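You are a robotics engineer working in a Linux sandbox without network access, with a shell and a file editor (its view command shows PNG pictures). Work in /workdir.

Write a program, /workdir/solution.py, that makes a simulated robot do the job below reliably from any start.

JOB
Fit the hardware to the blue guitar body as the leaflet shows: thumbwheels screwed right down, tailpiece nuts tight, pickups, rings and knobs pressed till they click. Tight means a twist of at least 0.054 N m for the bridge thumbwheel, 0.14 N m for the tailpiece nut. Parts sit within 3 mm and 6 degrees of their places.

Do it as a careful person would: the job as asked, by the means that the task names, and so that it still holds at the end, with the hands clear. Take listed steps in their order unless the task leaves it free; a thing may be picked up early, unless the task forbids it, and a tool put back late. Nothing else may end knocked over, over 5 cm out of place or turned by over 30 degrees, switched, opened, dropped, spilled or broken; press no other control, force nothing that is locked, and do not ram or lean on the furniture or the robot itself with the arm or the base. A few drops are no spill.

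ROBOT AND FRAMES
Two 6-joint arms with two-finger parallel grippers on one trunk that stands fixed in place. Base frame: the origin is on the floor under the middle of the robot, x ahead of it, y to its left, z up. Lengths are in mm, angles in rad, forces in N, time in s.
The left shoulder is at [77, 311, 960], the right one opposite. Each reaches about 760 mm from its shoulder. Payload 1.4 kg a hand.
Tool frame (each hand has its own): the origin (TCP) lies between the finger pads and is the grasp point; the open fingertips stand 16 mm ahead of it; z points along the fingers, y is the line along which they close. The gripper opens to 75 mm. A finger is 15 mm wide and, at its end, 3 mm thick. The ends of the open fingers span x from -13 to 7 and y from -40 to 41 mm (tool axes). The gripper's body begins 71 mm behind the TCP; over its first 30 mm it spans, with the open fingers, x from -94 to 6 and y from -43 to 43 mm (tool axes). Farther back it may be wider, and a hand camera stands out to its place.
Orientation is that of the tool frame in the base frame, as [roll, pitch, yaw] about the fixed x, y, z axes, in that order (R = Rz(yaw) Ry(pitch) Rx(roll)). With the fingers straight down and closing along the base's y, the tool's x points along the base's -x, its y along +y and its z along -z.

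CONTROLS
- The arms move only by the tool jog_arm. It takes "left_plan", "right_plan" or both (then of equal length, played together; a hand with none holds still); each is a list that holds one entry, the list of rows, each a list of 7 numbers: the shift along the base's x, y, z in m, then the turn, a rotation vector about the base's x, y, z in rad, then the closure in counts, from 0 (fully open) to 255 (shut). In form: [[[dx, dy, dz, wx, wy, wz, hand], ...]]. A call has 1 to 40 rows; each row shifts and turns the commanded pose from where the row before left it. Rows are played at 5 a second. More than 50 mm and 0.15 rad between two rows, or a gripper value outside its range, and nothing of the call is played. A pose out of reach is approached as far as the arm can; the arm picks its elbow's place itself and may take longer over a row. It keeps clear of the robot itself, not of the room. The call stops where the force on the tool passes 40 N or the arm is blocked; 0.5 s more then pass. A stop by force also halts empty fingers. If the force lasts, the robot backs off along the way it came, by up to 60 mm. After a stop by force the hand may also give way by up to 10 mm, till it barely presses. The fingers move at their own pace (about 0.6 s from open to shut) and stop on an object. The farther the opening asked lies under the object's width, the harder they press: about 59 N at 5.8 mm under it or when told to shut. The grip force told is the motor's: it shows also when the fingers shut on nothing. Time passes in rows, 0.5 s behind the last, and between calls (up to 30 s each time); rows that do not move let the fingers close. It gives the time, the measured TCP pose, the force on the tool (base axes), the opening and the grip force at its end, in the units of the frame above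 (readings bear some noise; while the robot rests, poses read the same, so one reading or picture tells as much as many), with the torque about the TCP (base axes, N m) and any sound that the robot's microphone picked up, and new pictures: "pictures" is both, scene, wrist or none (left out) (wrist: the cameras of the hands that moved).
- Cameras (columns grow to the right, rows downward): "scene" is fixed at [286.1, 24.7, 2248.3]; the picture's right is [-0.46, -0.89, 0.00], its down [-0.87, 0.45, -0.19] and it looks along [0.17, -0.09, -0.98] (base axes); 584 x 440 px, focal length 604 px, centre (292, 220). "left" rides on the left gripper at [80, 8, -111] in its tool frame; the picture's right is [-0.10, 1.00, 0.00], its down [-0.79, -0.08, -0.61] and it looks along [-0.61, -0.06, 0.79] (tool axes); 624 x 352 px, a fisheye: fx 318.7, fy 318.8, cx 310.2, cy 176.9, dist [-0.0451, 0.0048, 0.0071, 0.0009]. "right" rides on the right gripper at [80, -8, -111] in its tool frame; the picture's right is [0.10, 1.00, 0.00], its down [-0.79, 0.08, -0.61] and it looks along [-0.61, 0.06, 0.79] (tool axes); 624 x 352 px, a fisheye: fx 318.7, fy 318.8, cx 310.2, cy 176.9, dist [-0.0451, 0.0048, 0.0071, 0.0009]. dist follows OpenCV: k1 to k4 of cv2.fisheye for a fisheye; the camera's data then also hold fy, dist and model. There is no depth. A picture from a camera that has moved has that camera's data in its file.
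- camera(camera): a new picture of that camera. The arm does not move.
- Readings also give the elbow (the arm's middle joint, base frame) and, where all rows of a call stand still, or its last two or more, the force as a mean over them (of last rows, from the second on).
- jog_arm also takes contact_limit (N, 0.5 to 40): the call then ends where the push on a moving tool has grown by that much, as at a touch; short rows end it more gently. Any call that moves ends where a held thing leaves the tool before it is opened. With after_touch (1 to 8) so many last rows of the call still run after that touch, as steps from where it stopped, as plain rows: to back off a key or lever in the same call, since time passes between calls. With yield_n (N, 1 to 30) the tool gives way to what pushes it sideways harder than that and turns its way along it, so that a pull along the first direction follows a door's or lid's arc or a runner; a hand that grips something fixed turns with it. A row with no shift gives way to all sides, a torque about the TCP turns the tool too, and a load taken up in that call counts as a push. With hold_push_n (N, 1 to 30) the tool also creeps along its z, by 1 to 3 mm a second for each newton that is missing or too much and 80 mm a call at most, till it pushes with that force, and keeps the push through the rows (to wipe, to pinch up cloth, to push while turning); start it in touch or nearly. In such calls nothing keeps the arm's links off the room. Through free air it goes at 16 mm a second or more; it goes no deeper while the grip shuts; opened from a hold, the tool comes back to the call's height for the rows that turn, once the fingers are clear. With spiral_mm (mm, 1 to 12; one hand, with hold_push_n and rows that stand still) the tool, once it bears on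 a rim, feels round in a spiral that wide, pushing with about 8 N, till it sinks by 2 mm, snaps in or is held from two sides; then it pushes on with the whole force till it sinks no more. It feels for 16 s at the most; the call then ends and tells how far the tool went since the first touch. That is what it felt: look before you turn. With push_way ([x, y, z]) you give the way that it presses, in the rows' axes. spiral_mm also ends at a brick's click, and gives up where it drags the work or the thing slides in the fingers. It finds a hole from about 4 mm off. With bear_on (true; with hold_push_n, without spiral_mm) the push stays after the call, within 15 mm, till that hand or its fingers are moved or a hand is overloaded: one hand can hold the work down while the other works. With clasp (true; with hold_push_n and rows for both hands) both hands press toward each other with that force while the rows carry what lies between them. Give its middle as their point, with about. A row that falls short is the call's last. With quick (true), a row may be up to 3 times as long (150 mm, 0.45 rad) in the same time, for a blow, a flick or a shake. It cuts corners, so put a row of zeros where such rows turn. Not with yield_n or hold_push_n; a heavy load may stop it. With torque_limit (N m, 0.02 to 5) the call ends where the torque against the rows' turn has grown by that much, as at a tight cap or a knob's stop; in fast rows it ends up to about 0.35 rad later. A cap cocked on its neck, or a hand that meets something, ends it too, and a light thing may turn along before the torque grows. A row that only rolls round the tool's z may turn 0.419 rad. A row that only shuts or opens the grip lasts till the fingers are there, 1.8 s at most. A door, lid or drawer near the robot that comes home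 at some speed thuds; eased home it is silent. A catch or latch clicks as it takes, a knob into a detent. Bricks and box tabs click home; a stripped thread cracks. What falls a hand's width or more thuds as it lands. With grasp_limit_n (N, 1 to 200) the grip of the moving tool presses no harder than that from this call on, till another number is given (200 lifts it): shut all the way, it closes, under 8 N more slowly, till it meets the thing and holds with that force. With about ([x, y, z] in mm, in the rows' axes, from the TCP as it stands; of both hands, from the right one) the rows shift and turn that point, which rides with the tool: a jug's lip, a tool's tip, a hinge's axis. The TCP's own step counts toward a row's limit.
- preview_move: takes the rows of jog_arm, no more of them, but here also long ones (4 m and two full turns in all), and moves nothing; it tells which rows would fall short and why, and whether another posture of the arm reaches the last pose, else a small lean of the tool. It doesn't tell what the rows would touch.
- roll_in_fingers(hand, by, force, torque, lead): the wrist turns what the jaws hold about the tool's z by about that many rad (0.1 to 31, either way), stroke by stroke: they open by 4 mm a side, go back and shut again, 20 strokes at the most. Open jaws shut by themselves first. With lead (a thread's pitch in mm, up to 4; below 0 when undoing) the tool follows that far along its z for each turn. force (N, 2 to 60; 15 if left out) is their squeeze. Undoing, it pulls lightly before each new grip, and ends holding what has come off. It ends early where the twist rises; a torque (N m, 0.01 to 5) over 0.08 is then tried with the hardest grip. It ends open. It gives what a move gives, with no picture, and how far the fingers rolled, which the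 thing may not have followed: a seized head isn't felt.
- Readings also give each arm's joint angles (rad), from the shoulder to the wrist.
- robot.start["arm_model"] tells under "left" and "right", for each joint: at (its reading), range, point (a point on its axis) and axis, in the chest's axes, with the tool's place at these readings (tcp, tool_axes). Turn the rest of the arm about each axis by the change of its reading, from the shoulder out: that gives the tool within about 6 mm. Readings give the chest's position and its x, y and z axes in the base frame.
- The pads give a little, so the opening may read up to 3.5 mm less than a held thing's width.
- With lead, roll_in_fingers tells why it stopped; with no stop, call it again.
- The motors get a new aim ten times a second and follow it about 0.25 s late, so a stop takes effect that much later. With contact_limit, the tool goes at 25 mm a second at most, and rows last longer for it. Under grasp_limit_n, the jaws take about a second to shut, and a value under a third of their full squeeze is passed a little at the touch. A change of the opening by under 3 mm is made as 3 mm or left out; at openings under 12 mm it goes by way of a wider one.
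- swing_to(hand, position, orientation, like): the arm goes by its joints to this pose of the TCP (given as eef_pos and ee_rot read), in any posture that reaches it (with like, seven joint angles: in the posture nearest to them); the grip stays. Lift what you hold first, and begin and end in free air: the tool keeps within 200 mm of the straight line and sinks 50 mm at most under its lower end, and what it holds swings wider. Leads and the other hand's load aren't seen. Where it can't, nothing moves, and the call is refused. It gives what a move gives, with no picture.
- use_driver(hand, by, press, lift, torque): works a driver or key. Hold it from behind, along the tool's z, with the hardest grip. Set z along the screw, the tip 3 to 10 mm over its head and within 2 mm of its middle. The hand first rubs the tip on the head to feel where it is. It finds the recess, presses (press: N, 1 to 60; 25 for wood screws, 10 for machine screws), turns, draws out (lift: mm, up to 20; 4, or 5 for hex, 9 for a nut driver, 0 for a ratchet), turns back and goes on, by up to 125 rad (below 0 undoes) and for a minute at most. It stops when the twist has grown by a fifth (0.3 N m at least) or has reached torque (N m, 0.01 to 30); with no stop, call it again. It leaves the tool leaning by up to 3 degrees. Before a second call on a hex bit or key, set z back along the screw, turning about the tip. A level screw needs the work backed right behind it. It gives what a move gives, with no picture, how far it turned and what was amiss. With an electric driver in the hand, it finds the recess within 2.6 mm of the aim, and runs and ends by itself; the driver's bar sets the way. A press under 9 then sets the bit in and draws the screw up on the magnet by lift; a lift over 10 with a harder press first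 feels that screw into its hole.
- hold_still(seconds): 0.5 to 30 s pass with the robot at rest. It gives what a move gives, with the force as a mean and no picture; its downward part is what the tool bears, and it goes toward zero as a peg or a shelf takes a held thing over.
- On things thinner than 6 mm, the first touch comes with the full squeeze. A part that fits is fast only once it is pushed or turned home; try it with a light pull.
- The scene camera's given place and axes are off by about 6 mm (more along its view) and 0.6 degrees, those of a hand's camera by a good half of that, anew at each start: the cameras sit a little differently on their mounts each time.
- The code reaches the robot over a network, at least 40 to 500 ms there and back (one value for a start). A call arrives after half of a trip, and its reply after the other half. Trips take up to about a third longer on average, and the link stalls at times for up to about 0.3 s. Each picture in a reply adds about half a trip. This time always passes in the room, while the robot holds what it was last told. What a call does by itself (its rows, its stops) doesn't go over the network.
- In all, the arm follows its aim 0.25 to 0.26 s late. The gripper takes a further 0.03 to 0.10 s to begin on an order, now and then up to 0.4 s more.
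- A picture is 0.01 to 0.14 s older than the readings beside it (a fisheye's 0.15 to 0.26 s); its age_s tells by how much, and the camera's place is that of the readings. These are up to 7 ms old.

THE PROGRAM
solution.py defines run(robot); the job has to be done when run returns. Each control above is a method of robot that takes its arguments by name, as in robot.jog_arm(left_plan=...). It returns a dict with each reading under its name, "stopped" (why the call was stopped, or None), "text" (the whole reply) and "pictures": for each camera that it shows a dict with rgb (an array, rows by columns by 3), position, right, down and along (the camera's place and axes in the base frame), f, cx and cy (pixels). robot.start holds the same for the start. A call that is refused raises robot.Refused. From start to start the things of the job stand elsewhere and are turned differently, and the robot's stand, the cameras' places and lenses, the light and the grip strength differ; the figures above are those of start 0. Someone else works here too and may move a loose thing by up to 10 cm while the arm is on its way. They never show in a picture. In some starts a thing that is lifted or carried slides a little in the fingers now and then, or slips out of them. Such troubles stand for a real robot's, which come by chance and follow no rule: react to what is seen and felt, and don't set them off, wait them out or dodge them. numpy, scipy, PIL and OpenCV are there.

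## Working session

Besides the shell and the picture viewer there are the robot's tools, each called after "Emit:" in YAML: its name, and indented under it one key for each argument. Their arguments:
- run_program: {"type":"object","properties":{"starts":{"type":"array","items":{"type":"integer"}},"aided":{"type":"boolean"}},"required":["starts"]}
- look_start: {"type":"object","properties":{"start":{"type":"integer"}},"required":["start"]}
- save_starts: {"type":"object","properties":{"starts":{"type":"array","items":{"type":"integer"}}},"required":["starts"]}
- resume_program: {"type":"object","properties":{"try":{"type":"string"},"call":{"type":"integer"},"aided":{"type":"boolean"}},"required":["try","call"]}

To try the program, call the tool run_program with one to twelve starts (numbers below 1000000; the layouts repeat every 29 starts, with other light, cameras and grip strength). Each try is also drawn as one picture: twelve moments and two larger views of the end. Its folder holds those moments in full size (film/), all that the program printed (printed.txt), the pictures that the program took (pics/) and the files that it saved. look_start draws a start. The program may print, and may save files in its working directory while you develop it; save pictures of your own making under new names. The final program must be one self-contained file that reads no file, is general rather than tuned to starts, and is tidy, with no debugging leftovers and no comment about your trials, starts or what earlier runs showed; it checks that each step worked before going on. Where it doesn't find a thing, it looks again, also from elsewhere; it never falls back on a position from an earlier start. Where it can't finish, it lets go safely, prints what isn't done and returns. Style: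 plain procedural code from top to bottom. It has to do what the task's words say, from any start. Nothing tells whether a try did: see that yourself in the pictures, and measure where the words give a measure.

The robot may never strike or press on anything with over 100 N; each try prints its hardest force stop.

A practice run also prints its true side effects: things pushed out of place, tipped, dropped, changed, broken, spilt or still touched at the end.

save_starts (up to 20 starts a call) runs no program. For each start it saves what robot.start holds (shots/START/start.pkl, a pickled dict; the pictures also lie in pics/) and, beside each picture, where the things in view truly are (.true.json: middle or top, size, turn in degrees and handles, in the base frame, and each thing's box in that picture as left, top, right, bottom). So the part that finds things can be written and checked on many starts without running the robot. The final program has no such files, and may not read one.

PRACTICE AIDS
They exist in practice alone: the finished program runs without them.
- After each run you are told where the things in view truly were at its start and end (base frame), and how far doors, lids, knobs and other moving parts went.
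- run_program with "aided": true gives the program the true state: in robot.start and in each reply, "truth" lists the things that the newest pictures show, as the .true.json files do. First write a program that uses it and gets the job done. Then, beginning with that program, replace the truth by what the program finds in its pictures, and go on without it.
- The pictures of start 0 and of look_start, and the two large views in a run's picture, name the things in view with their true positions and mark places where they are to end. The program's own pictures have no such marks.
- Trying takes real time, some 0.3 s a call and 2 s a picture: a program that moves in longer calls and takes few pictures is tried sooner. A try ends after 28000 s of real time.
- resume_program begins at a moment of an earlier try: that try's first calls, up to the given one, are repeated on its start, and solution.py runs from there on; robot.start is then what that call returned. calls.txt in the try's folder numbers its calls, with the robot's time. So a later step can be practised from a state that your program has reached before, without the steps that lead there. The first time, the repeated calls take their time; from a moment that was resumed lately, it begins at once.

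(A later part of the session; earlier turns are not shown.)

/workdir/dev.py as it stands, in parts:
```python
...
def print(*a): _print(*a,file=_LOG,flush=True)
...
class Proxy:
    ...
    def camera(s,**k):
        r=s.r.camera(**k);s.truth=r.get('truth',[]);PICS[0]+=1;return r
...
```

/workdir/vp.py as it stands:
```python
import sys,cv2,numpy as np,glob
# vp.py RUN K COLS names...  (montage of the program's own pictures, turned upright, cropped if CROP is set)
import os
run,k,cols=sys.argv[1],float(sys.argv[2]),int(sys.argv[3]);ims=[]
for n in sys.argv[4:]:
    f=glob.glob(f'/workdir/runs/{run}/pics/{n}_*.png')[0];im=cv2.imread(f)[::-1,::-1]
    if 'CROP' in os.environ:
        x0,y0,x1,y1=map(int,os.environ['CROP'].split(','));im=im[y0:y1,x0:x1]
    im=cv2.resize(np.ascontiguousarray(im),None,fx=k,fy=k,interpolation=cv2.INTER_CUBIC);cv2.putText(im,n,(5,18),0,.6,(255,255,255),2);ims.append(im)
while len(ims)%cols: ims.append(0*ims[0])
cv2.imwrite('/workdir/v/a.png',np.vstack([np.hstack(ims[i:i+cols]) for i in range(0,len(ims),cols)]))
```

View /workdir/v/a.png

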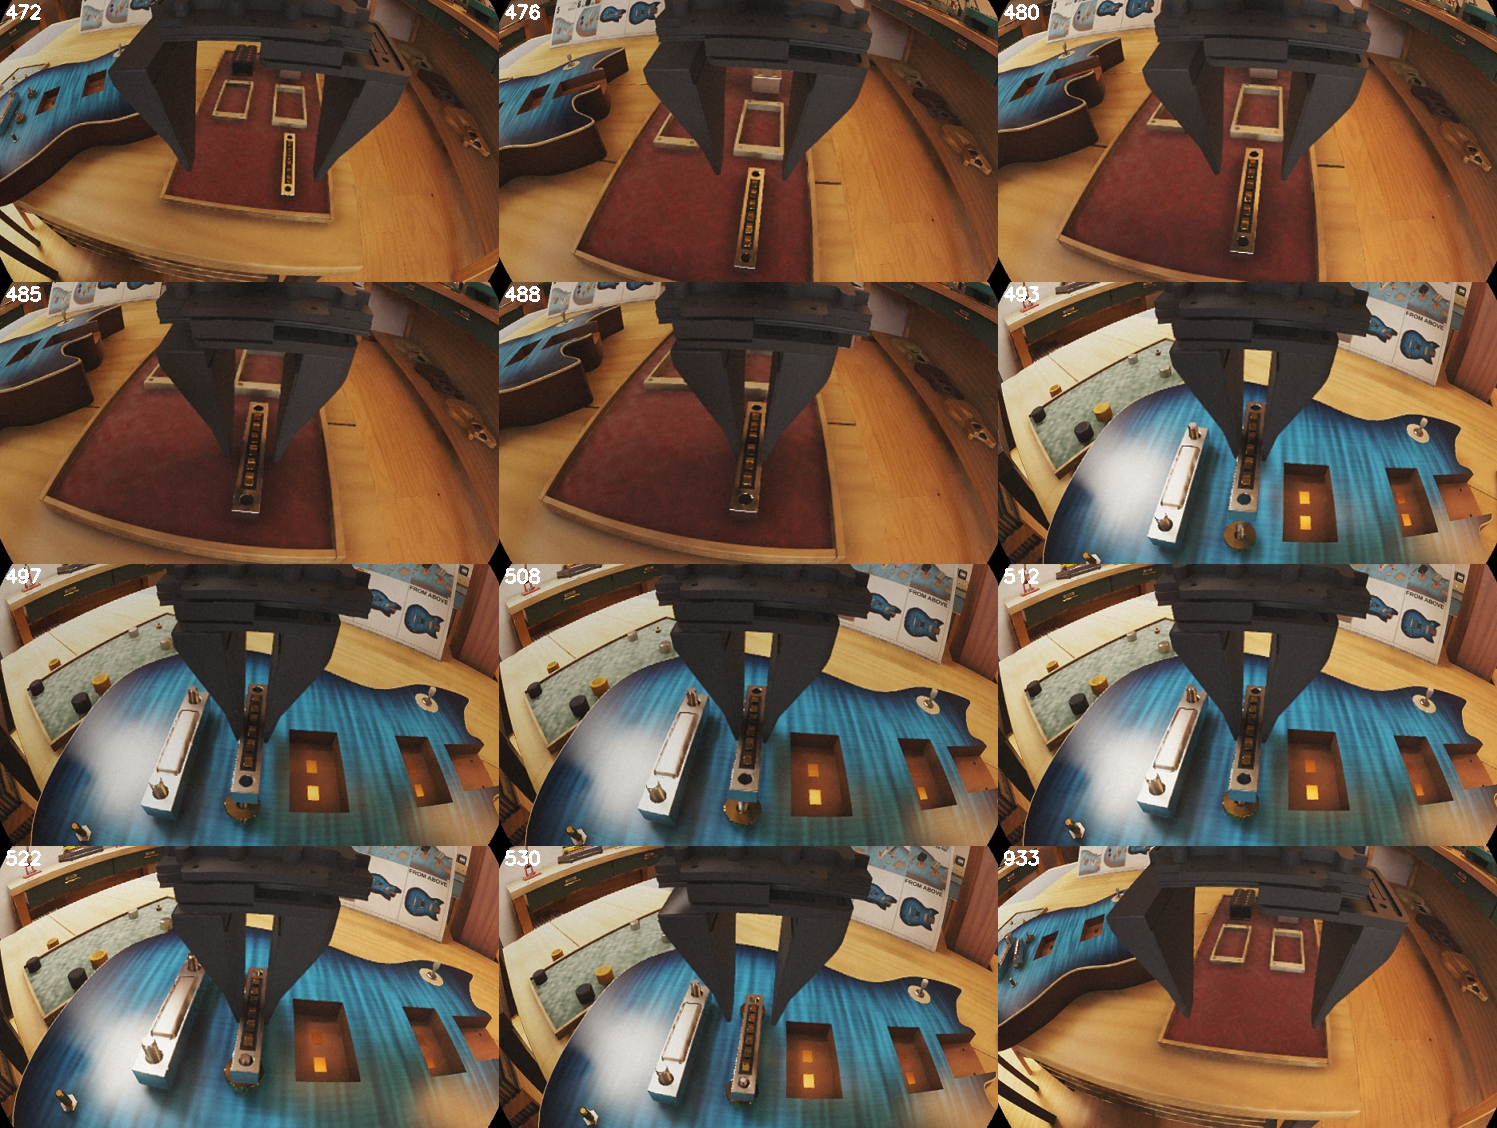

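```bash
cd /workdir && ls runs/033_start58/pics | grep png | sed 's/.png//' | sort -n | awk -F_ '$1>530' | tr '\n' ' '; python3 vp.py 033_start58 0.6 4 959 980 987 995 1000 1016 1027 1044 1059 1084 1105 1120 1141 1163 1169 1183
```

```text
536_left 540_left 545_left 549_left 555_left 558_left 563_left 567_left 576_left 583_left 788_left 793_left 797_left 800_left 804_left 811_left 814_left 819_left 822_left 827_left 834_left 926_left 933_right 937_right 941_right 944_right 959_right 962_right 967_right 970_right 980_right 987_right 995_right 1000_right 1003_right 1006_right 1009_right 1016_right 1019_right 1024_right 1027_right 1037_right 1044_right 1059_right 1064_right 1067_right 1070_right 1084_right 1087_right 1092_right 1095_right 1105_right 1111_right 1120_right 1125_right 1128_right 1131_right 1141_right 1144_right 1150_right 1154_right 1163_right 1169_right 1183_right 1190_left 1193_left 1197_left 1201_left 1204_left 1209_left 1212_left 1216_left 1224_left 1232_left 1237_left 1241_left 1244_left 1247_left 1250_left 1254_left 1257_left 1262_left 1265_left 1269_left 1277_left 1291_left 1296_left 1299_left 1302_left 1306_left 1309_left 1315_left 1319_left 1328_left 1334_left 1343_left 1348_left 1351_left 1354_left 1363_left 1366_left 1371_left 1374_left 1381_left 1387_left 1396_left 
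```

View /workdir/v/a.png

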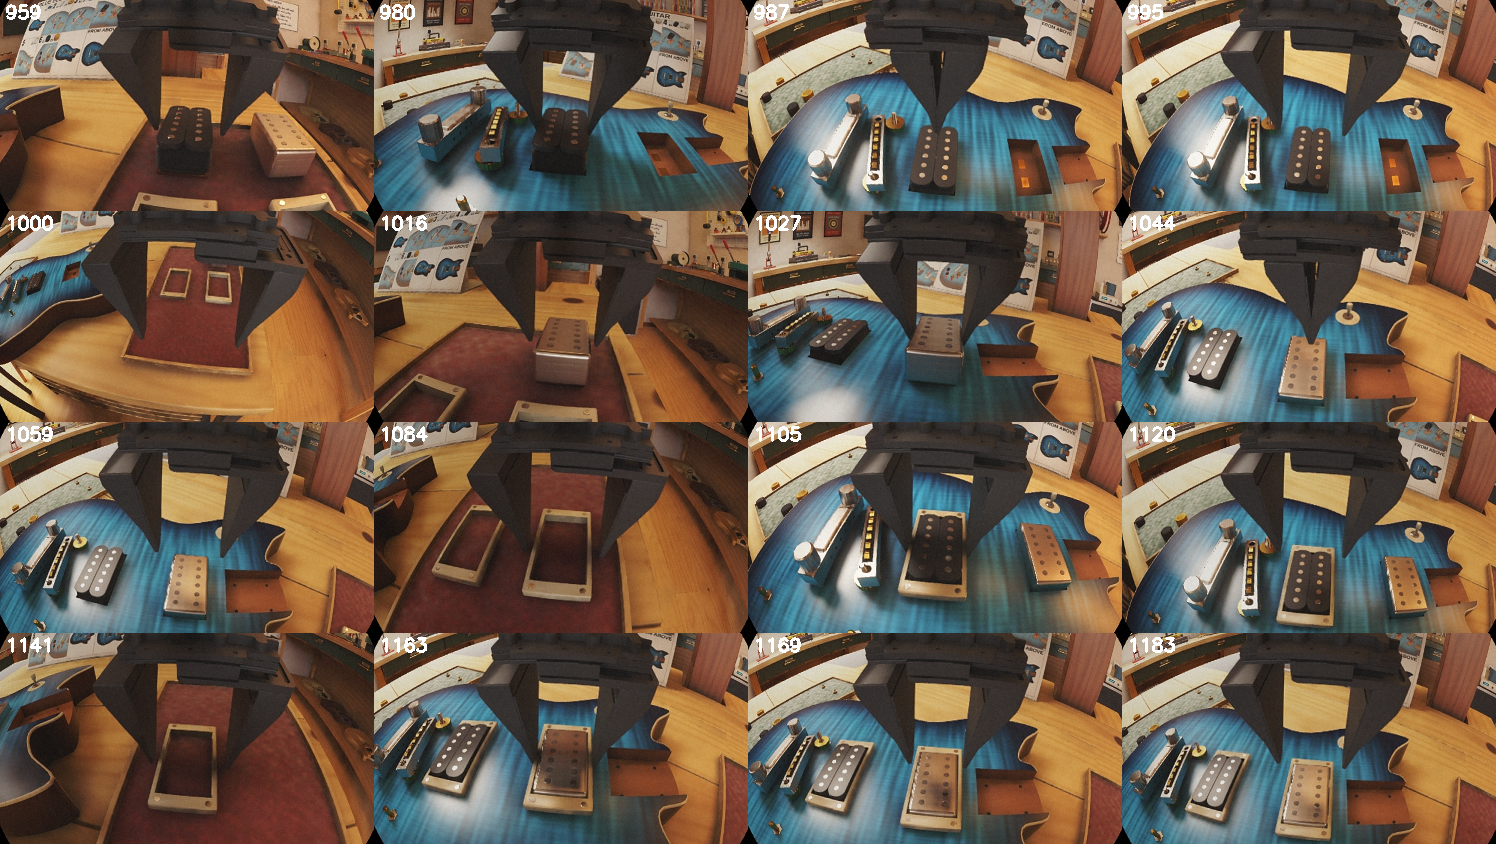

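```bash
cd /workdir && python3 vp.py 033_start58 0.6 4 530 563 567 576 583 788 811 814 819 822 827 834 926 933 962 967 970 980
```

```text
(no output)
```

View /workdir/v/a.png

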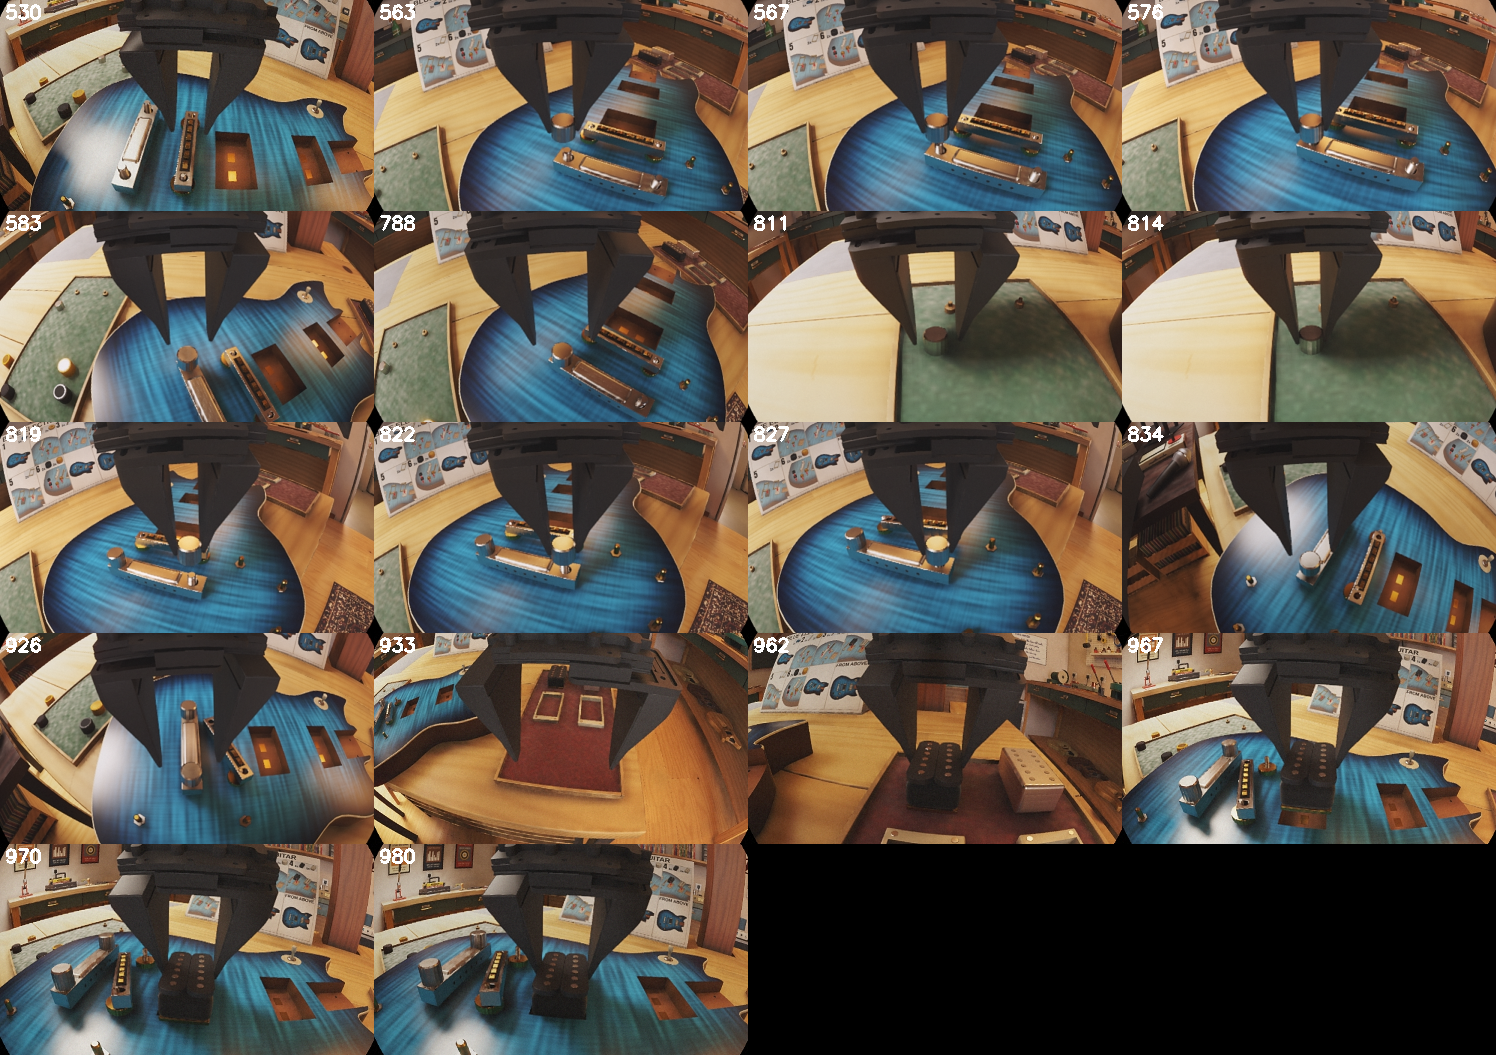

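```bash
cd /workdir && python3 - <<'EOF'
import os
d='runs/033_start58/'
pics=sorted([f for f in os.listdir(d+'pics') if f.endswith('png') and not f.startswith('000')],key=lambda f:int(f.split('_')[0]))
calls=[l.split() for l in open(d+'calls.txt')]
cams=[c for c in calls if c[3]=='camera']
print(len(pics),len(cams))
for p,c in zip(pics,cams):
    if 815<int(p.split('_')[0])<945: print(p,c)
EOF
awk '$1>=800 && $1<=905' runs/033_start58/calls.txt | awk '{printf "%s:%s%s ",$1,$2,($4=="jog_arm"?"":" "$4)}'; python3 vp.py 033_start58 1.25 2 834 926
```

```text
172 172
819_left.png ['760', '1121.8', 's', 'camera']
822_left.png ['763', '1124.1', 's', 'camera']
827_left.png ['768', '1129.0', 's', 'camera']
834_left.png ['774', '1138.7', 's', 'camera']
926_left.png ['863', '1358.8', 's', 'camera']
933_right.png ['870', '1368.3', 's', 'camera']
937_right.png ['874', '1376.7', 's', 'camera']
941_right.png ['878', '1385.8', 's', 'camera']
944_right.png ['881', '1388.1', 's', 'camera']
800:1224.3 801:1230.6 802:1231.4 803:1232.2 804:1233.1 805:1233.9 806:1235.1 807:1241.2 808:1242.4 809:1248.7 810:1249.5 811:1250.3 812:1251.1 813:1251.9 814:1253.2 815:1260.0 816:1261.2 817:1267.5 818:1268.3 819:1269.1 820:1269.9 821:1270.7 822:1271.9 823:1280.1 824:1281.5 825:1287.8 826:1288.6 827:1289.4 828:1290.2 829:1291.0 830:1292.4 831:1300.1 832:1301.2 833:1307.5 834:1308.4 835:1309.2 836:1310.0 837:1310.8 838:1312.0 839:1319.9 840:1320.9 841:1327.2 842:1328.0 843:1328.8 844:1329.6 845:1330.4 846:1331.6 847:1338.4 848:1340.0 849:1341.2 850:1346.1 851:1346.9 852:1347.7 853:1348.5 854:1349.3 855:1350.5 856:1351.5 857:1353.2 858:1354.4 859:1355.4 860:1356.6 861:1357.6 862:1358.7 hold_still 863:1358.8 camera 864:1360.0 865:1360.8 swing_to 866:1364.7 867:1365.5 swing_to 868:1367.1 869:1368.2 hold_still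 870:1368.3 camera 871:1374.4 872:1375.5 hold_still 873:1376.5 hold_still 874:1376.7 camera 875:1383.5 876:1384.6 hold_still 877:1385.7 hold_still 878:1385.8 camera 879:1386.9 880:1388.0 hold_still 881:1388.1 camera 882:1389.6 883:1390.4 884:1391.2 885:1392.0 886:1392.8 887:1393.6 888:1394.6 889:1395.5 890:1396.4 891:1397.2 892:1398.0 893:1399.0 hold_still 894:1400.1 hold_still 895:1400.2 camera 896:1401.7 897:1402.8 hold_still 898:1402.9 camera 899:1404.8 900:1406.1 901:1409.9 902:1411.0 hold_still 903:1411.1 camera 904:1412.5 905:1413.6 hold_still 
```

View /workdir/v/a.png

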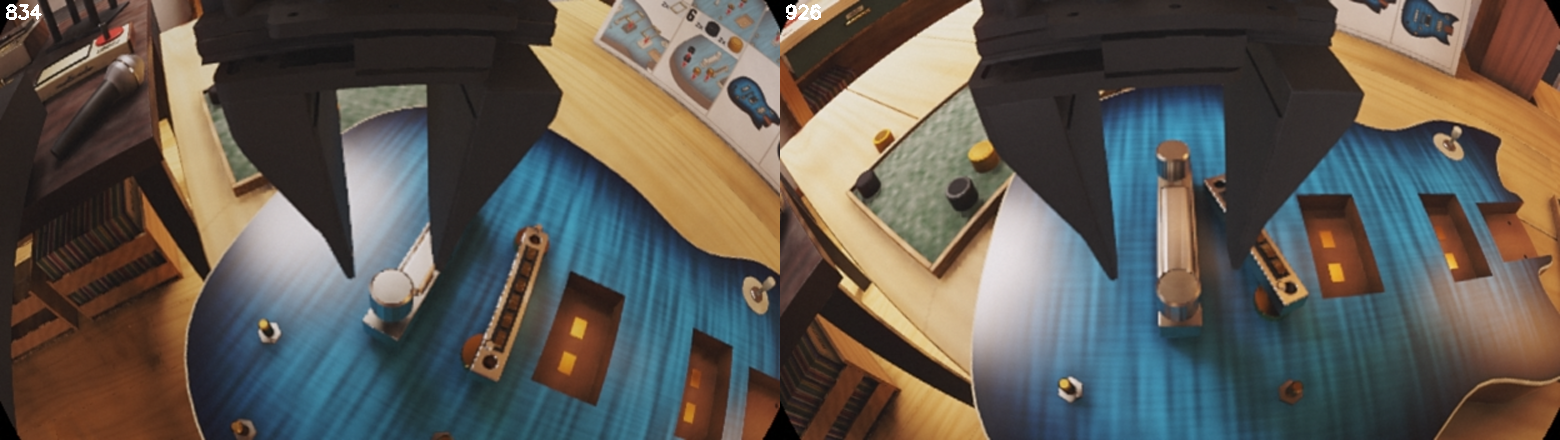

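```bash
cd /workdir && cat > probe_bridge.py <<'EOF'
def run(robot):
    s=robot.start
    print({k:s[k] for k in ('time','left_eef_pos','left_ee_rot','left_contact_force','left_moment','left_width','stopped') if k in s})
    for cam in ('left','scene'):
        r=robot.camera(camera=cam)
        print(cam,[(t['name'][:12],t['centre'],t['yaw'],t['tilt']) for t in r.get('truth',[]) if t['name'] in('saddle bridge','blue guitar body','tailpiece nut')])
EOF
cp probe_bridge.py solution.py
```

```text
(no output)
```

Emit:
resume_program:
  try: "033_start58"
  call: 845
  aided: true

```text
start 58: the program ran to its end; ended at 1331 s after 2 calls; force stops 0; side effects: none; picture: runs/034_start58/film.png
truly, at the start (base frame, mm): saddle bridge middle [436.0, -425.0, 753.0], turned -91.0 degrees; stop tailpiece middle [437.0, -345.0, 753.0], turned -91.0 degrees; silver neck pickup middle [652.0, -429.0, 760.0], turned -91.0 degrees; pickup ring middle [547.0, -427.0, 750.0], turned -91.0 degrees; black bridge pickup middle [653.0, -349.0, 760.0], turned -91.0 degrees; pickup ring middle [548.0, -347.0, 750.0], turned -91.0 degrees; bridge thumbwheel middle [633.0, 326.0, 756.0], turned -90.0 degrees; tailpiece nut middle [586.0, 344.0, 753.0], turned 125.0 degrees; gold volume knob middle [434.0, 404.0, 748.0], turned 175.0 degrees; black tone knob middle [383.0, 349.0, 754.0], turned 126.0 degrees; bridge thumbwheel middle [633.0, 250.0, 756.0], turned -90.0 degrees; tailpiece nut middle [589.0, 249.0, 753.0], turned -126.0 degrees; gold volume knob middle [465.0, 242.0, 754.0], turned 107.0 degrees; black tone knob middle [425.0, 229.0, 754.0], turned -90.0 degrees; hand microphone middle [234.0, 419.0, 774.0], turned 94.0 degrees; cassette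 winder crank middle [240.0, 634.0, 792.0], turned to -0.0 degrees (shut 0.0, open 360.0)
truly, at the end (base frame, mm): saddle bridge middle [455.0, 11.0, 800.0], turned -41.0 degrees; stop tailpiece middle [440.0, 45.0, 796.0], turned -61.0 degrees; silver neck pickup middle [652.0, -429.0, 760.0], turned -91.0 degrees; pickup ring middle [547.0, -427.0, 750.0], turned -91.0 degrees; black bridge pickup middle [653.0, -349.0, 760.0], turned -91.0 degrees; pickup ring middle [548.0, -347.0, 750.0], turned -91.0 degrees; bridge thumbwheel middle [495.0, 24.0, 791.0], turned -123.0 degrees; tailpiece nut middle [404.0, 27.0, 811.0], turned -168.0 degrees; gold volume knob middle [434.0, 404.0, 748.0], turned 175.0 degrees; black tone knob middle [382.0, 349.0, 754.0], turned 126.0 degrees; bridge thumbwheel middle [431.0, -12.0, 791.0], turned -113.0 degrees; tailpiece nut middle [476.0, 67.0, 810.0], turned -163.0 degrees; gold volume knob middle [464.0, 242.0, 754.0], turned 107.0 degrees; black tone knob middle [424.0, 229.0, 754.0], turned -90.0 degrees; blue guitar body middle [494.0, -50.0, 777.0], turned -61.0 degrees; pickup tray middle [539.0, -387.0, 746.0], turned -91.0 degrees
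truly, parts that move: cassette winder crank turns from 0 (shut) to 360 (open) degrees: -0 at the start, -0 to -0 on the way, -0 at the end
{'time': 1330.4, 'left_eef_pos': [409.6, 28.5, 822.6], 'left_ee_rot': [3.119, 0.049, -1.946], 'left_contact_force': [-0.7, 0.5, -1.2], 'left_moment': [-0.04, -0.01, 0.0], 'left_width': 30.8, 'stopped': None}
left [('saddle bridg', [455.0, 11.0, 800.0], -41.0, 4), ('tailpiece nu', [404.0, 27.0, 811.0], -168.0, 0), ('tailpiece nu', [476.0, 67.0, 810.0], -163.0, 0), ('blue guitar ', [494.0, -50.0, 777.0], -61.0, 0)]
scene [('saddle bridg', [455.0, 11.0, 800.0], -41.0, 4), ('tailpiece nu', [404.0, 27.0, 811.0], -168.0, 0), ('tailpiece nu', [476.0, 67.0, 810.0], -163.0, 0), ('blue guitar ', [494.0, -50.0, 777.0], -61.0, 0)]
```

```bash
cd /workdir && cat solution.py && awk '$1>=768 && $1<=800' runs/033_start58/calls.txt | awk '{printf "%s:%s%s ",$1,$2,($4=="jog_arm"?"":" "$4)}'
```

```text
def run(robot):
    s=robot.start
    print({k:s[k] for k in ('time','left_eef_pos','left_ee_rot','left_contact_force','left_moment','left_width','stopped') if k in s})
    for cam in ('left','scene'):
        r=robot.camera(camera=cam)
        print(cam,[(t['name'][:12],t['centre'],t['yaw'],t['tilt']) for t in r.get('truth',[]) if t['name'] in('saddle bridge','blue guitar body','tailpiece nut')])
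768:1129.0 camera 769:1130.1 770:1131.3 771:1132.3 772:1137.6 773:1138.6 hold_still 774:1138.7 camera 775:1140.0 776:1141.2 777:1147.7 778:1148.9 779:1155.2 780:1156.0 781:1157.2 782:1166.5 783:1167.7 784:1173.9 785:1174.7 786:1176.0 787:1184.4 788:1185.6 789:1191.9 790:1192.7 791:1193.5 792:1194.3 793:1195.6 794:1204.8 795:1206.0 796:1212.3 797:1213.1 798:1214.3 799:1223.1 800:1224.3 
```

Emit:
resume_program:
  try: "033_start58"
  call: 797
  aided: true

```text
start 58: the program ran to its end; ended at 1214 s after 2 calls; force stops 0; side effects: none; picture: runs/035_start58/film.png
truly, at the start (base frame, mm): saddle bridge middle [436.0, -425.0, 753.0], turned -91.0 degrees; stop tailpiece middle [437.0, -345.0, 753.0], turned -91.0 degrees; silver neck pickup middle [652.0, -429.0, 760.0], turned -91.0 degrees; pickup ring middle [547.0, -427.0, 750.0], turned -91.0 degrees; black bridge pickup middle [653.0, -349.0, 760.0], turned -91.0 degrees; pickup ring middle [548.0, -347.0, 750.0], turned -91.0 degrees; bridge thumbwheel middle [633.0, 326.0, 756.0], turned -90.0 degrees; tailpiece nut middle [586.0, 344.0, 753.0], turned 125.0 degrees; gold volume knob middle [434.0, 404.0, 748.0], turned 175.0 degrees; black tone knob middle [383.0, 349.0, 754.0], turned 126.0 degrees; bridge thumbwheel middle [633.0, 250.0, 756.0], turned -90.0 degrees; tailpiece nut middle [589.0, 249.0, 753.0], turned -126.0 degrees; gold volume knob middle [465.0, 242.0, 754.0], turned 107.0 degrees; black tone knob middle [425.0, 229.0, 754.0], turned -90.0 degrees; hand microphone middle [234.0, 419.0, 774.0], turned 94.0 degrees; cassette winder crank middle [240.0, 634.0, 792.0], turned to -0.0 degrees (shut 0.0, open 360.0)
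truly, at the end (base frame, mm): saddle bridge middle [458.0, 5.0, 801.0], turned -51.0 degrees; stop tailpiece middle [440.0, 45.0, 796.0], turned -61.0 degrees; silver neck pickup middle [652.0, -429.0, 760.0], turned -91.0 degrees; pickup ring middle [547.0, -427.0, 750.0], turned -91.0 degrees; black bridge pickup middle [653.0, -349.0, 760.0], turned -91.0 degrees; pickup ring middle [548.0, -347.0, 750.0], turned -91.0 degrees; bridge thumbwheel middle [495.0, 23.0, 791.0], turned -123.0 degrees; tailpiece nut middle [404.0, 27.0, 815.0], turned -14.0 degrees; gold volume knob middle [434.0, 404.0, 748.0], turned 175.0 degrees; black tone knob middle [382.0, 349.0, 754.0], turned 126.0 degrees; bridge thumbwheel middle [431.0, -13.0, 791.0], turned -113.0 degrees; tailpiece nut middle [476.0, 66.0, 810.0], turned -163.0 degrees; gold volume knob middle [464.0, 242.0, 754.0], turned 107.0 degrees; black tone knob middle [424.0, 229.0, 754.0], turned -90.0 degrees; blue guitar body middle [494.0, -50.0, 777.0], turned -61.0 degrees; pickup tray middle [539.0, -387.0, 746.0], turned -91.0 degrees
truly, parts that move: cassette winder crank turns from 0 (shut) to 360 (open) degrees: -0 at the start, -0 to -0 on the way, -0 at the end
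{'time': 1213.1, 'left_eef_pos': [409.1, 28.7, 826.7], 'left_ee_rot': [3.122, 0.05, -1.948], 'left_contact_force': [1.6, -1.1, -0.1], 'left_moment': [0.0, 0.01, -0.01], 'left_width': 30.8, 'stopped': None}
left [('saddle bridg', [458.0, 5.0, 801.0], -51.0, 0), ('tailpiece nu', [404.0, 27.0, 815.0], -14.0, 0), ('tailpiece nu', [476.0, 66.0, 810.0], -163.0, 0), ('blue guitar ', [494.0, -50.0, 777.0], -61.0, 0)]
scene [('saddle bridg', [458.0, 5.0, 801.0], -51.0, 0), ('tailpiece nu', [404.0, 27.0, 815.0], -14.0, 0), ('tailpiece nu', [476.0, 66.0, 810.0], -163.0, 0), ('blue guitar ', [494.0, -50.0, 777.0], -61.0, 0)]
```

Emit:
resume_program:
  try: "033_start58"
  call: 780
  aided: true

```text
start 58: the program ran to its end; ended at 1156 s after 2 calls; force stops 0; side effects: none; picture: runs/036_start58/film.png
truly, at the start (base frame, mm): saddle bridge middle [436.0, -425.0, 753.0], turned -91.0 degrees; stop tailpiece middle [437.0, -345.0, 753.0], turned -91.0 degrees; silver neck pickup middle [652.0, -429.0, 760.0], turned -91.0 degrees; pickup ring middle [547.0, -427.0, 750.0], turned -91.0 degrees; black bridge pickup middle [653.0, -349.0, 760.0], turned -91.0 degrees; pickup ring middle [548.0, -347.0, 750.0], turned -91.0 degrees; bridge thumbwheel middle [633.0, 326.0, 756.0], turned -90.0 degrees; tailpiece nut middle [586.0, 344.0, 753.0], turned 125.0 degrees; gold volume knob middle [434.0, 404.0, 748.0], turned 175.0 degrees; black tone knob middle [383.0, 349.0, 754.0], turned 126.0 degrees; bridge thumbwheel middle [633.0, 250.0, 756.0], turned -90.0 degrees; tailpiece nut middle [589.0, 249.0, 753.0], turned -126.0 degrees; gold volume knob middle [465.0, 242.0, 754.0], turned 107.0 degrees; black tone knob middle [425.0,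 229.0, 754.0], turned -90.0 degrees; hand microphone middle [234.0, 419.0, 774.0], turned 94.0 degrees; cassette winder crank middle [240.0, 634.0, 792.0], turned to -0.0 degrees (shut 0.0, open 360.0)
truly, at the end (base frame, mm): saddle bridge middle [454.0, 2.0, 801.0], turned -51.0 degrees; stop tailpiece middle [440.0, 45.0, 796.0], turned -61.0 degrees; silver neck pickup middle [652.0, -429.0, 760.0], turned -91.0 degrees; pickup ring middle [547.0, -427.0, 750.0], turned -91.0 degrees; black bridge pickup middle [653.0, -349.0, 760.0], turned -91.0 degrees; pickup ring middle [548.0, -347.0, 750.0], turned -91.0 degrees; bridge thumbwheel middle [495.0, 23.0, 791.0], turned -123.0 degrees; tailpiece nut middle [404.0, 27.0, 817.0], turned -118.0 degrees; gold volume knob middle [434.0, 404.0, 748.0], turned 175.0 degrees; black tone knob middle [382.0, 349.0, 754.0], turned 126.0 degrees; bridge thumbwheel middle [431.0, -13.0, 791.0], turned -113.0 degrees; tailpiece nut middle [476.0, 66.0, 810.0], turned -163.0 degrees; gold volume knob middle [464.0, 242.0, 754.0], turned 107.0 degrees; black tone knob middle [424.0, 229.0, 754.0], turned -90.0 degrees; blue guitar body middle [494.0, -50.0, 777.0], turned -61.0 degrees; pickup tray middle [539.0, -387.0, 746.0], turned -91.0 degrees
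truly, parts that move: cassette winder crank turns from 0 (shut) to 360 (open) degrees: -0 at the start, -0 to -0 on the way, -0 at the end
{'time': 1156.0, 'left_eef_pos': [410.4, 28.7, 829.5], 'left_ee_rot': [3.124, 0.052, -1.944], 'left_contact_force': [3.7, -2.5, -0.8], 'left_moment': [-0.01, 0.0, 0.0], 'left_width': 30.8, 'stopped': None}
left [('saddle bridg', [454.0, 2.0, 801.0], -51.0, 2), ('tailpiece nu', [404.0, 27.0, 817.0], -118.0, 0), ('tailpiece nu', [476.0, 66.0, 810.0], -163.0, 0), ('blue guitar ', [494.0, -50.0, 777.0], -61.0, 0)]
scene [('saddle bridg', [454.0, 2.0, 801.0], -51.0, 2), ('tailpiece nu', [404.0, 27.0, 817.0], -118.0, 0), ('tailpiece nu', [476.0, 66.0, 810.0], -163.0, 0), ('blue guitar ', [494.0, -50.0, 777.0], -61.0, 0)]
```

```bash
cd /workdir; ls runs/035_start58/pics runs/035_start58/film
```

```text
runs/035_start58/film:
00_0s.png
01_52s.png
02_90s.png
03_143s.png
04_204s.png
05_315s.png
06_434s.png
07_633s.png
08_743s.png
09_918s.png
10_1075s.png
11_1214s.png

runs/035_start58/pics:
860_left.json
860_left.png
861_scene.json
861_scene.png
```

Emit:
resume_program:
  try: "033_start58"
  call: 776
  aided: true

```text
start 58: the program ran to its end; ended at 1142 s after 2 calls; force stops 0; side effects: build lock is still touched; picture: runs/037_start58/film.png
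truly, at the start (base frame, mm): saddle bridge middle [436.0, -425.0, 753.0], turned -91.0 degrees; stop tailpiece middle [437.0, -345.0, 753.0], turned -91.0 degrees; silver neck pickup middle [652.0, -429.0, 760.0], turned -91.0 degrees; pickup ring middle [547.0, -427.0, 750.0], turned -91.0 degrees; black bridge pickup middle [653.0, -349.0, 760.0], turned -91.0 degrees; pickup ring middle [548.0, -347.0, 750.0], turned -91.0 degrees; bridge thumbwheel middle [633.0, 326.0, 756.0], turned -90.0 degrees; tailpiece nut middle [586.0, 344.0, 753.0], turned 125.0 degrees; gold volume knob middle [434.0, 404.0, 748.0], turned 175.0 degrees; black tone knob middle [383.0, 349.0, 754.0], turned 126.0 degrees; bridge thumbwheel middle [633.0, 250.0, 756.0], turned -90.0 degrees; tailpiece nut middle [589.0, 249.0, 753.0], turned -126.0 degrees; gold volume knob middle [465.0, 242.0, 754.0], turned 107.0 degrees; black tone knob middle [425.0, 229.0, 754.0], turned -90.0 degrees; hand microphone middle [234.0, 419.0, 774.0], turned 94.0 degrees; cassette winder crank middle [240.0, 634.0, 792.0], turned to -0.0 degrees (shut 0.0, open 360.0)
truly, at the end (base frame, mm): saddle bridge middle [457.0, -1.0, 801.0], turned -59.0 degrees; stop tailpiece middle [440.0, 45.0, 796.0], turned -61.0 degrees; silver neck pickup middle [652.0, -429.0, 760.0], turned -91.0 degrees; pickup ring middle [547.0, -427.0, 750.0], turned -91.0 degrees; black bridge pickup middle [653.0, -349.0, 760.0], turned -91.0 degrees; pickup ring middle [548.0, -347.0, 750.0], turned -91.0 degrees; bridge thumbwheel middle [495.0, 23.0, 791.0], turned -123.0 degrees; tailpiece nut middle [404.0, 27.0, 818.0], turned 87.0 degrees; gold volume knob middle [434.0, 404.0, 748.0], turned 175.0 degrees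; black tone knob middle [382.0, 349.0, 754.0], turned 126.0 degrees; bridge thumbwheel middle [431.0, -13.0, 791.0], turned -113.0 degrees; tailpiece nut middle [476.0, 66.0, 810.0], turned -163.0 degrees; gold volume knob middle [464.0, 242.0, 754.0], turned 107.0 degrees; black tone knob middle [424.0, 229.0, 754.0], turned -90.0 degrees; blue guitar body middle [494.0, -50.0, 777.0], turned -61.0 degrees; pickup tray middle [539.0, -387.0, 746.0], turned -91.0 degrees
truly, parts that move: cassette winder crank turns from 0 (shut) to 360 (open) degrees: -0 at the start, -0 to -0 on the way, -0 at the end
{'time': 1141.2, 'left_eef_pos': [409.6, 28.5, 829.8], 'left_ee_rot': [3.124, 0.05, -1.946], 'left_contact_force': [-2.0, 1.3, 0.6], 'left_moment': [-0.06, -0.19, 0.01], 'left_width': 17.8, 'stopped': None}
left [('saddle bridg', [457.0, -1.0, 801.0], -59.0, 1), ('tailpiece nu', [404.0, 27.0, 818.0], 87.0, 0), ('tailpiece nu', [476.0, 66.0, 810.0], -163.0, 0), ('blue guitar ', [494.0, -50.0, 777.0], -61.0, 0)]
scene [('saddle bridg', [457.0, -1.0, 801.0], -59.0, 1), ('tailpiece nu', [404.0, 27.0, 818.0], 87.0, 0), ('tailpiece nu', [476.0, 66.0, 810.0], -163.0, 0), ('blue guitar ', [494.0, -50.0, 777.0], -61.0, 0)]
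```

```bash
cd /workdir; ls -la --time-style=full-iso runs/03[4-7]_start58/solution.py runs/03[4-7]_start58/film.png | cut -c30-
```

```text
182 1970-01-01 00:00:00.000000000 +0000 runs/034_start58/film.png
401 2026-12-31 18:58:15.876938630 +0000 runs/034_start58/solution.py
539 1970-01-01 00:00:00.000000000 +0000 runs/035_start58/film.png
401 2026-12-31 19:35:53.636303689 +0000 runs/035_start58/solution.py
027 1970-01-01 00:00:00.000000000 +0000 runs/036_start58/film.png
401 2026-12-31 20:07:04.603347693 +0000 runs/036_start58/solution.py
485 1970-01-01 00:00:00.000000000 +0000 runs/037_start58/film.png
401 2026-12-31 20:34:00.636758527 +0000 runs/037_start58/solution.py
```

```bash
cd /workdir && python3 - <<'EOF'
import cv2,numpy as np,glob
def g(n,cx,cy,w=110,h=90):
    im=cv2.imread(glob.glob(f'runs/033_start58/pics/{n}_*.png')[0])[::-1,::-1]
    im=np.ascontiguousarray(im);x0=int(cx-w/2);y0=int(cy-h);y0=max(0,min(y0,352-2*h))
    c=im[y0:y0+2*h,x0:x0+w]
    c=cv2.resize(c,None,fx=3.4,fy=3.4,interpolation=cv2.INTER_CUBIC);cv2.putText(c,str(n),(5,20),0,.7,(255,255,255),2);return c
a=np.hstack([g(512,312,235),g(522,312,235),g(530,312,245),g(834,405,240)])
def g2(n,cx,cy):
    im=np.ascontiguousarray(cv2.imread(glob.glob(f'runs/033_start58/pics/{n}_*.png')[0])[::-1,::-1])
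    c=im[cy-45:cy+45,cx-110:cx+110];c=cv2.resize(c,None,fx=3.4,fy=3.4,interpolation=cv2.INTER_CUBIC);cv2.putText(c,str(n),(5,20),0,.7,(255,255,255),2);return c
b=np.hstack([g2(563,420,225),g2(819,290,205)])
cv2.imwrite('v/a.png',np.vstack([a,b]))
EOF
```

```text
(no output)
```

View /workdir/v/a.png

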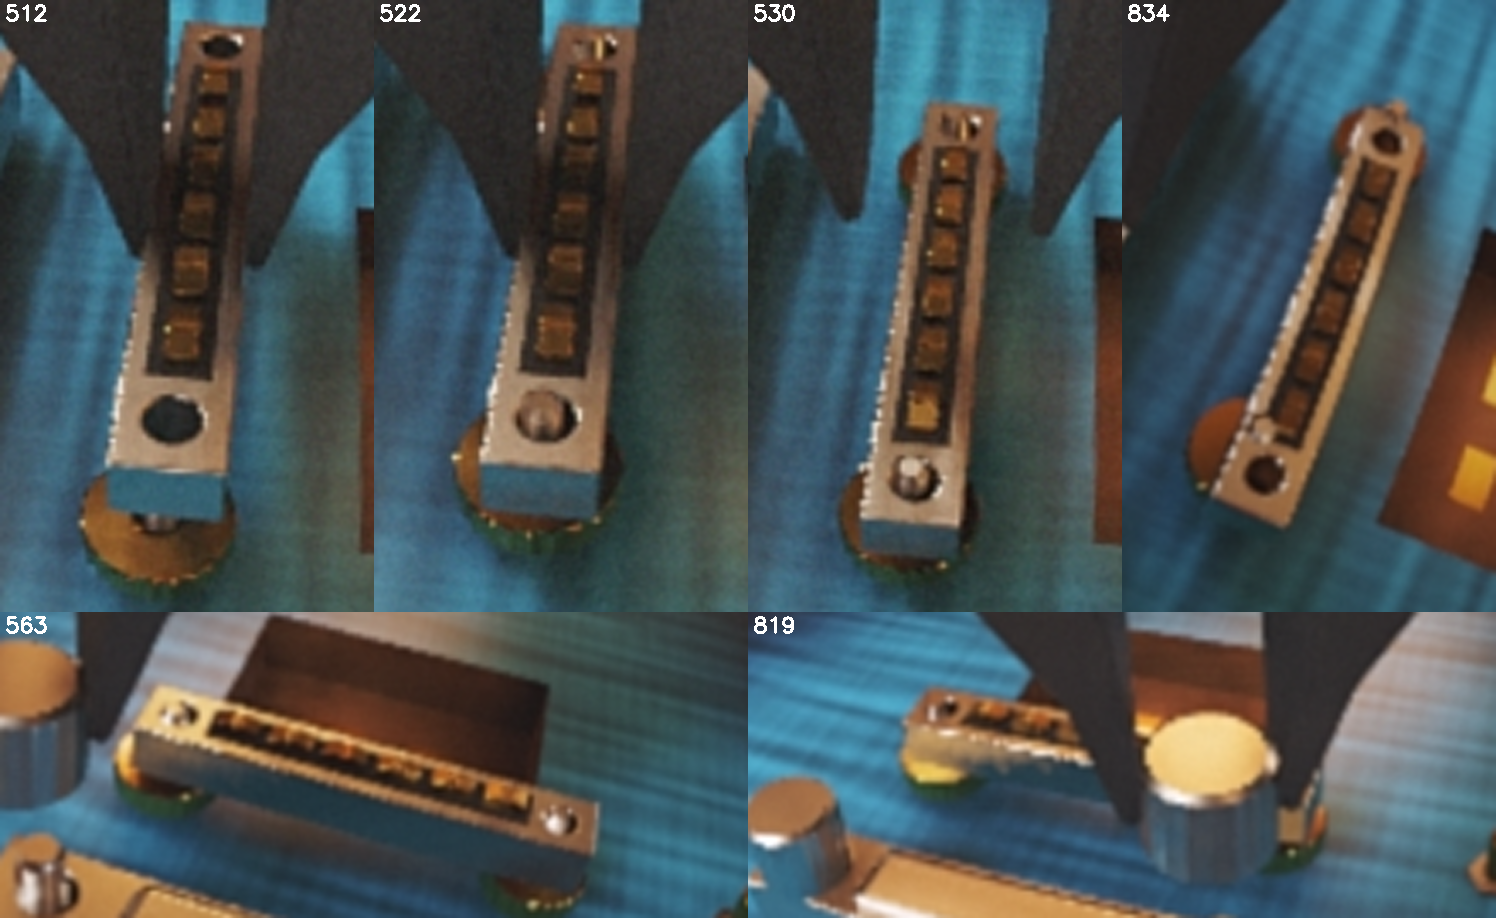

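```bash
cd /workdir && python3 - <<'EOF'
import cv2,numpy as np,glob
def g2(n,cx,cy):
    im=np.ascontiguousarray(cv2.imread(glob.glob(f'runs/033_start58/pics/{n}_*.png')[0])[::-1,::-1])
    y0=min(cy-70,352-140)
    c=im[y0:y0+140,cx-110:cx+110];c=cv2.resize(c,None,fx=3.4,fy=3.4,interpolation=cv2.INTER_CUBIC);cv2.putText(c,str(n),(5,20),0,.7,(255,255,255),2);return c
b=np.vstack([np.hstack([g2(567,420,215),g2(576,420,215)]),np.hstack([g2(583,420,285),g2(788,410,225)])])
cv2.imwrite('v/a.png',b)
import os
d='runs/033_start58/'
pics=sorted([f for f in os.listdir(d+'pics') if f.endswith('png') and not f.startswith('000')],key=lambda f:int(f.split('_')[0]))
calls=[l.split() for l in open(d+'calls.txt')]
cams=[c for c in calls if c[3]=='camera']
for p,c in zip(pics,cams):
    if 520<int(p.split('_')[0])<800: print(p,c[:2],end='; ')
EOF
awk '$1>=520 && $1<=735' runs/033_start58/calls.txt | awk '{printf "%s:%.1f%s ",$1,$2-t,($4=="jog_arm"?"":" "$4);t=$2}'
```

```text
522_right.png ['472', '680.4']; 530_right.png ['480', '688.0']; 536_left.png ['486', '697.3']; 540_left.png ['490', '702.1']; 545_left.png ['494', '707.2']; 549_left.png ['498', '710.8']; 555_left.png ['504', '715.7']; 558_left.png ['507', '718.5']; 563_left.png ['512', '725.6']; 567_left.png ['516', '728.9']; 576_left.png ['525', '737.0']; 583_left.png ['531', '744.6']; 788_left.png ['729', '1087.2']; 793_left.png ['734', '1093.3']; 797_left.png ['738', '1097.9']; 520:732.2 521:0.8 522:0.8 523:2.0 524:1.1 hold_still 525:0.1 camera 526:1.1 527:1.2 528:1.0 529:3.1 530:1.1 hold_still 531:0.1 camera 532:1.3 533:1.2 534:3.9 535:1.2 536:3.4 537:0.8 538:0.8 539:0.8 540:1.3 541:4.2 542:1.2 543:3.3 544:0.8 545:1.2 546:4.7 547:1.2 548:3.3 549:0.8 550:1.2 551:4.7 552:1.2 553:3.2 554:0.9 555:0.8 556:1.2 557:3.8 558:1.2 559:3.3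 560:0.8 561:1.2 562:4.2 563:1.2 564:3.1 565:0.8 566:0.8 567:0.8 568:0.8 569:1.2 570:5.5 571:1.2 572:3.2 573:0.9 574:1.2 575:4.7 576:1.3 577:3.2 578:0.8 579:0.8 580:0.8 581:0.8 582:1.2 583:4.2 584:1.2 585:3.1 586:0.7 587:1.3 588:5.0 589:1.2 590:3.2 591:0.8 592:0.8 593:0.8 594:0.8 595:1.2 596:5.2 597:1.3 598:3.0 599:0.8 600:0.8 601:0.8 602:1.2 603:5.0 604:1.2 605:3.3 606:1.0 607:0.9 608:0.8 609:0.8 610:1.1 611:4.3 612:1.2 613:3.0 614:0.8 615:0.8 616:0.8 617:0.8 618:1.3 619:5.0 620:1.2 621:3.0 622:0.8 623:1.1 624:0.8 625:1.2 626:5.0 627:1.3 628:3.1 629:0.8 630:0.8 631:0.8 632:1.2 633:4.6 634:1.2 635:3.0 636:0.8 637:0.9 638:0.9 639:0.8 640:1.2 641:4.2 642:1.2 643:3.1 644:0.8 645:0.8 646:0.9 647:1.1 648:4.8 649:1.2 650:3.1 651:0.8 652:0.8 653:1.0 654:0.8 655:1.2 656:4.5 657:1.3 658:3.2 659:0.8 660:0.8 661:0.8 662:0.8 663:1.2 664:5.1 665:1.2 666:3.1 667:0.8 668:0.8 669:0.8 670:0.8 671:1.2 672:3.8 673:1.2 674:3.1 675:0.8 676:0.8 677:0.8 678:1.0 679:1.3 680:4.6 681:1.2 682:3.0 683:0.8 684:0.9 685:0.8 686:0.9 687:1.2 688:4.7 689:1.2 690:3.1 691:0.7 692:0.8 693:0.8 694:0.9 695:1.2 696:5.0 697:1.2 698:3.0 699:0.9 700:0.8 701:0.7 702:0.9 703:1.2 704:4.3 705:1.2 706:3.1 707:0.8 708:0.8 709:0.8 710:0.8 711:1.2 712:2.4 713:1.6 714:1.3 715:2.7 716:0.8 717:0.8 718:0.8 719:0.8 720:1.3 721:1.0 722:1.6 723:1.2 724:1.0 725:1.2 726:1.2 727:1.1 hold_still 728:1.1 hold_still 729:0.0 camera 730:1.3 731:0.8 swing_to 732:2.8 733:1.1 hold_still 734:0.1 camera 735:1.6 
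```

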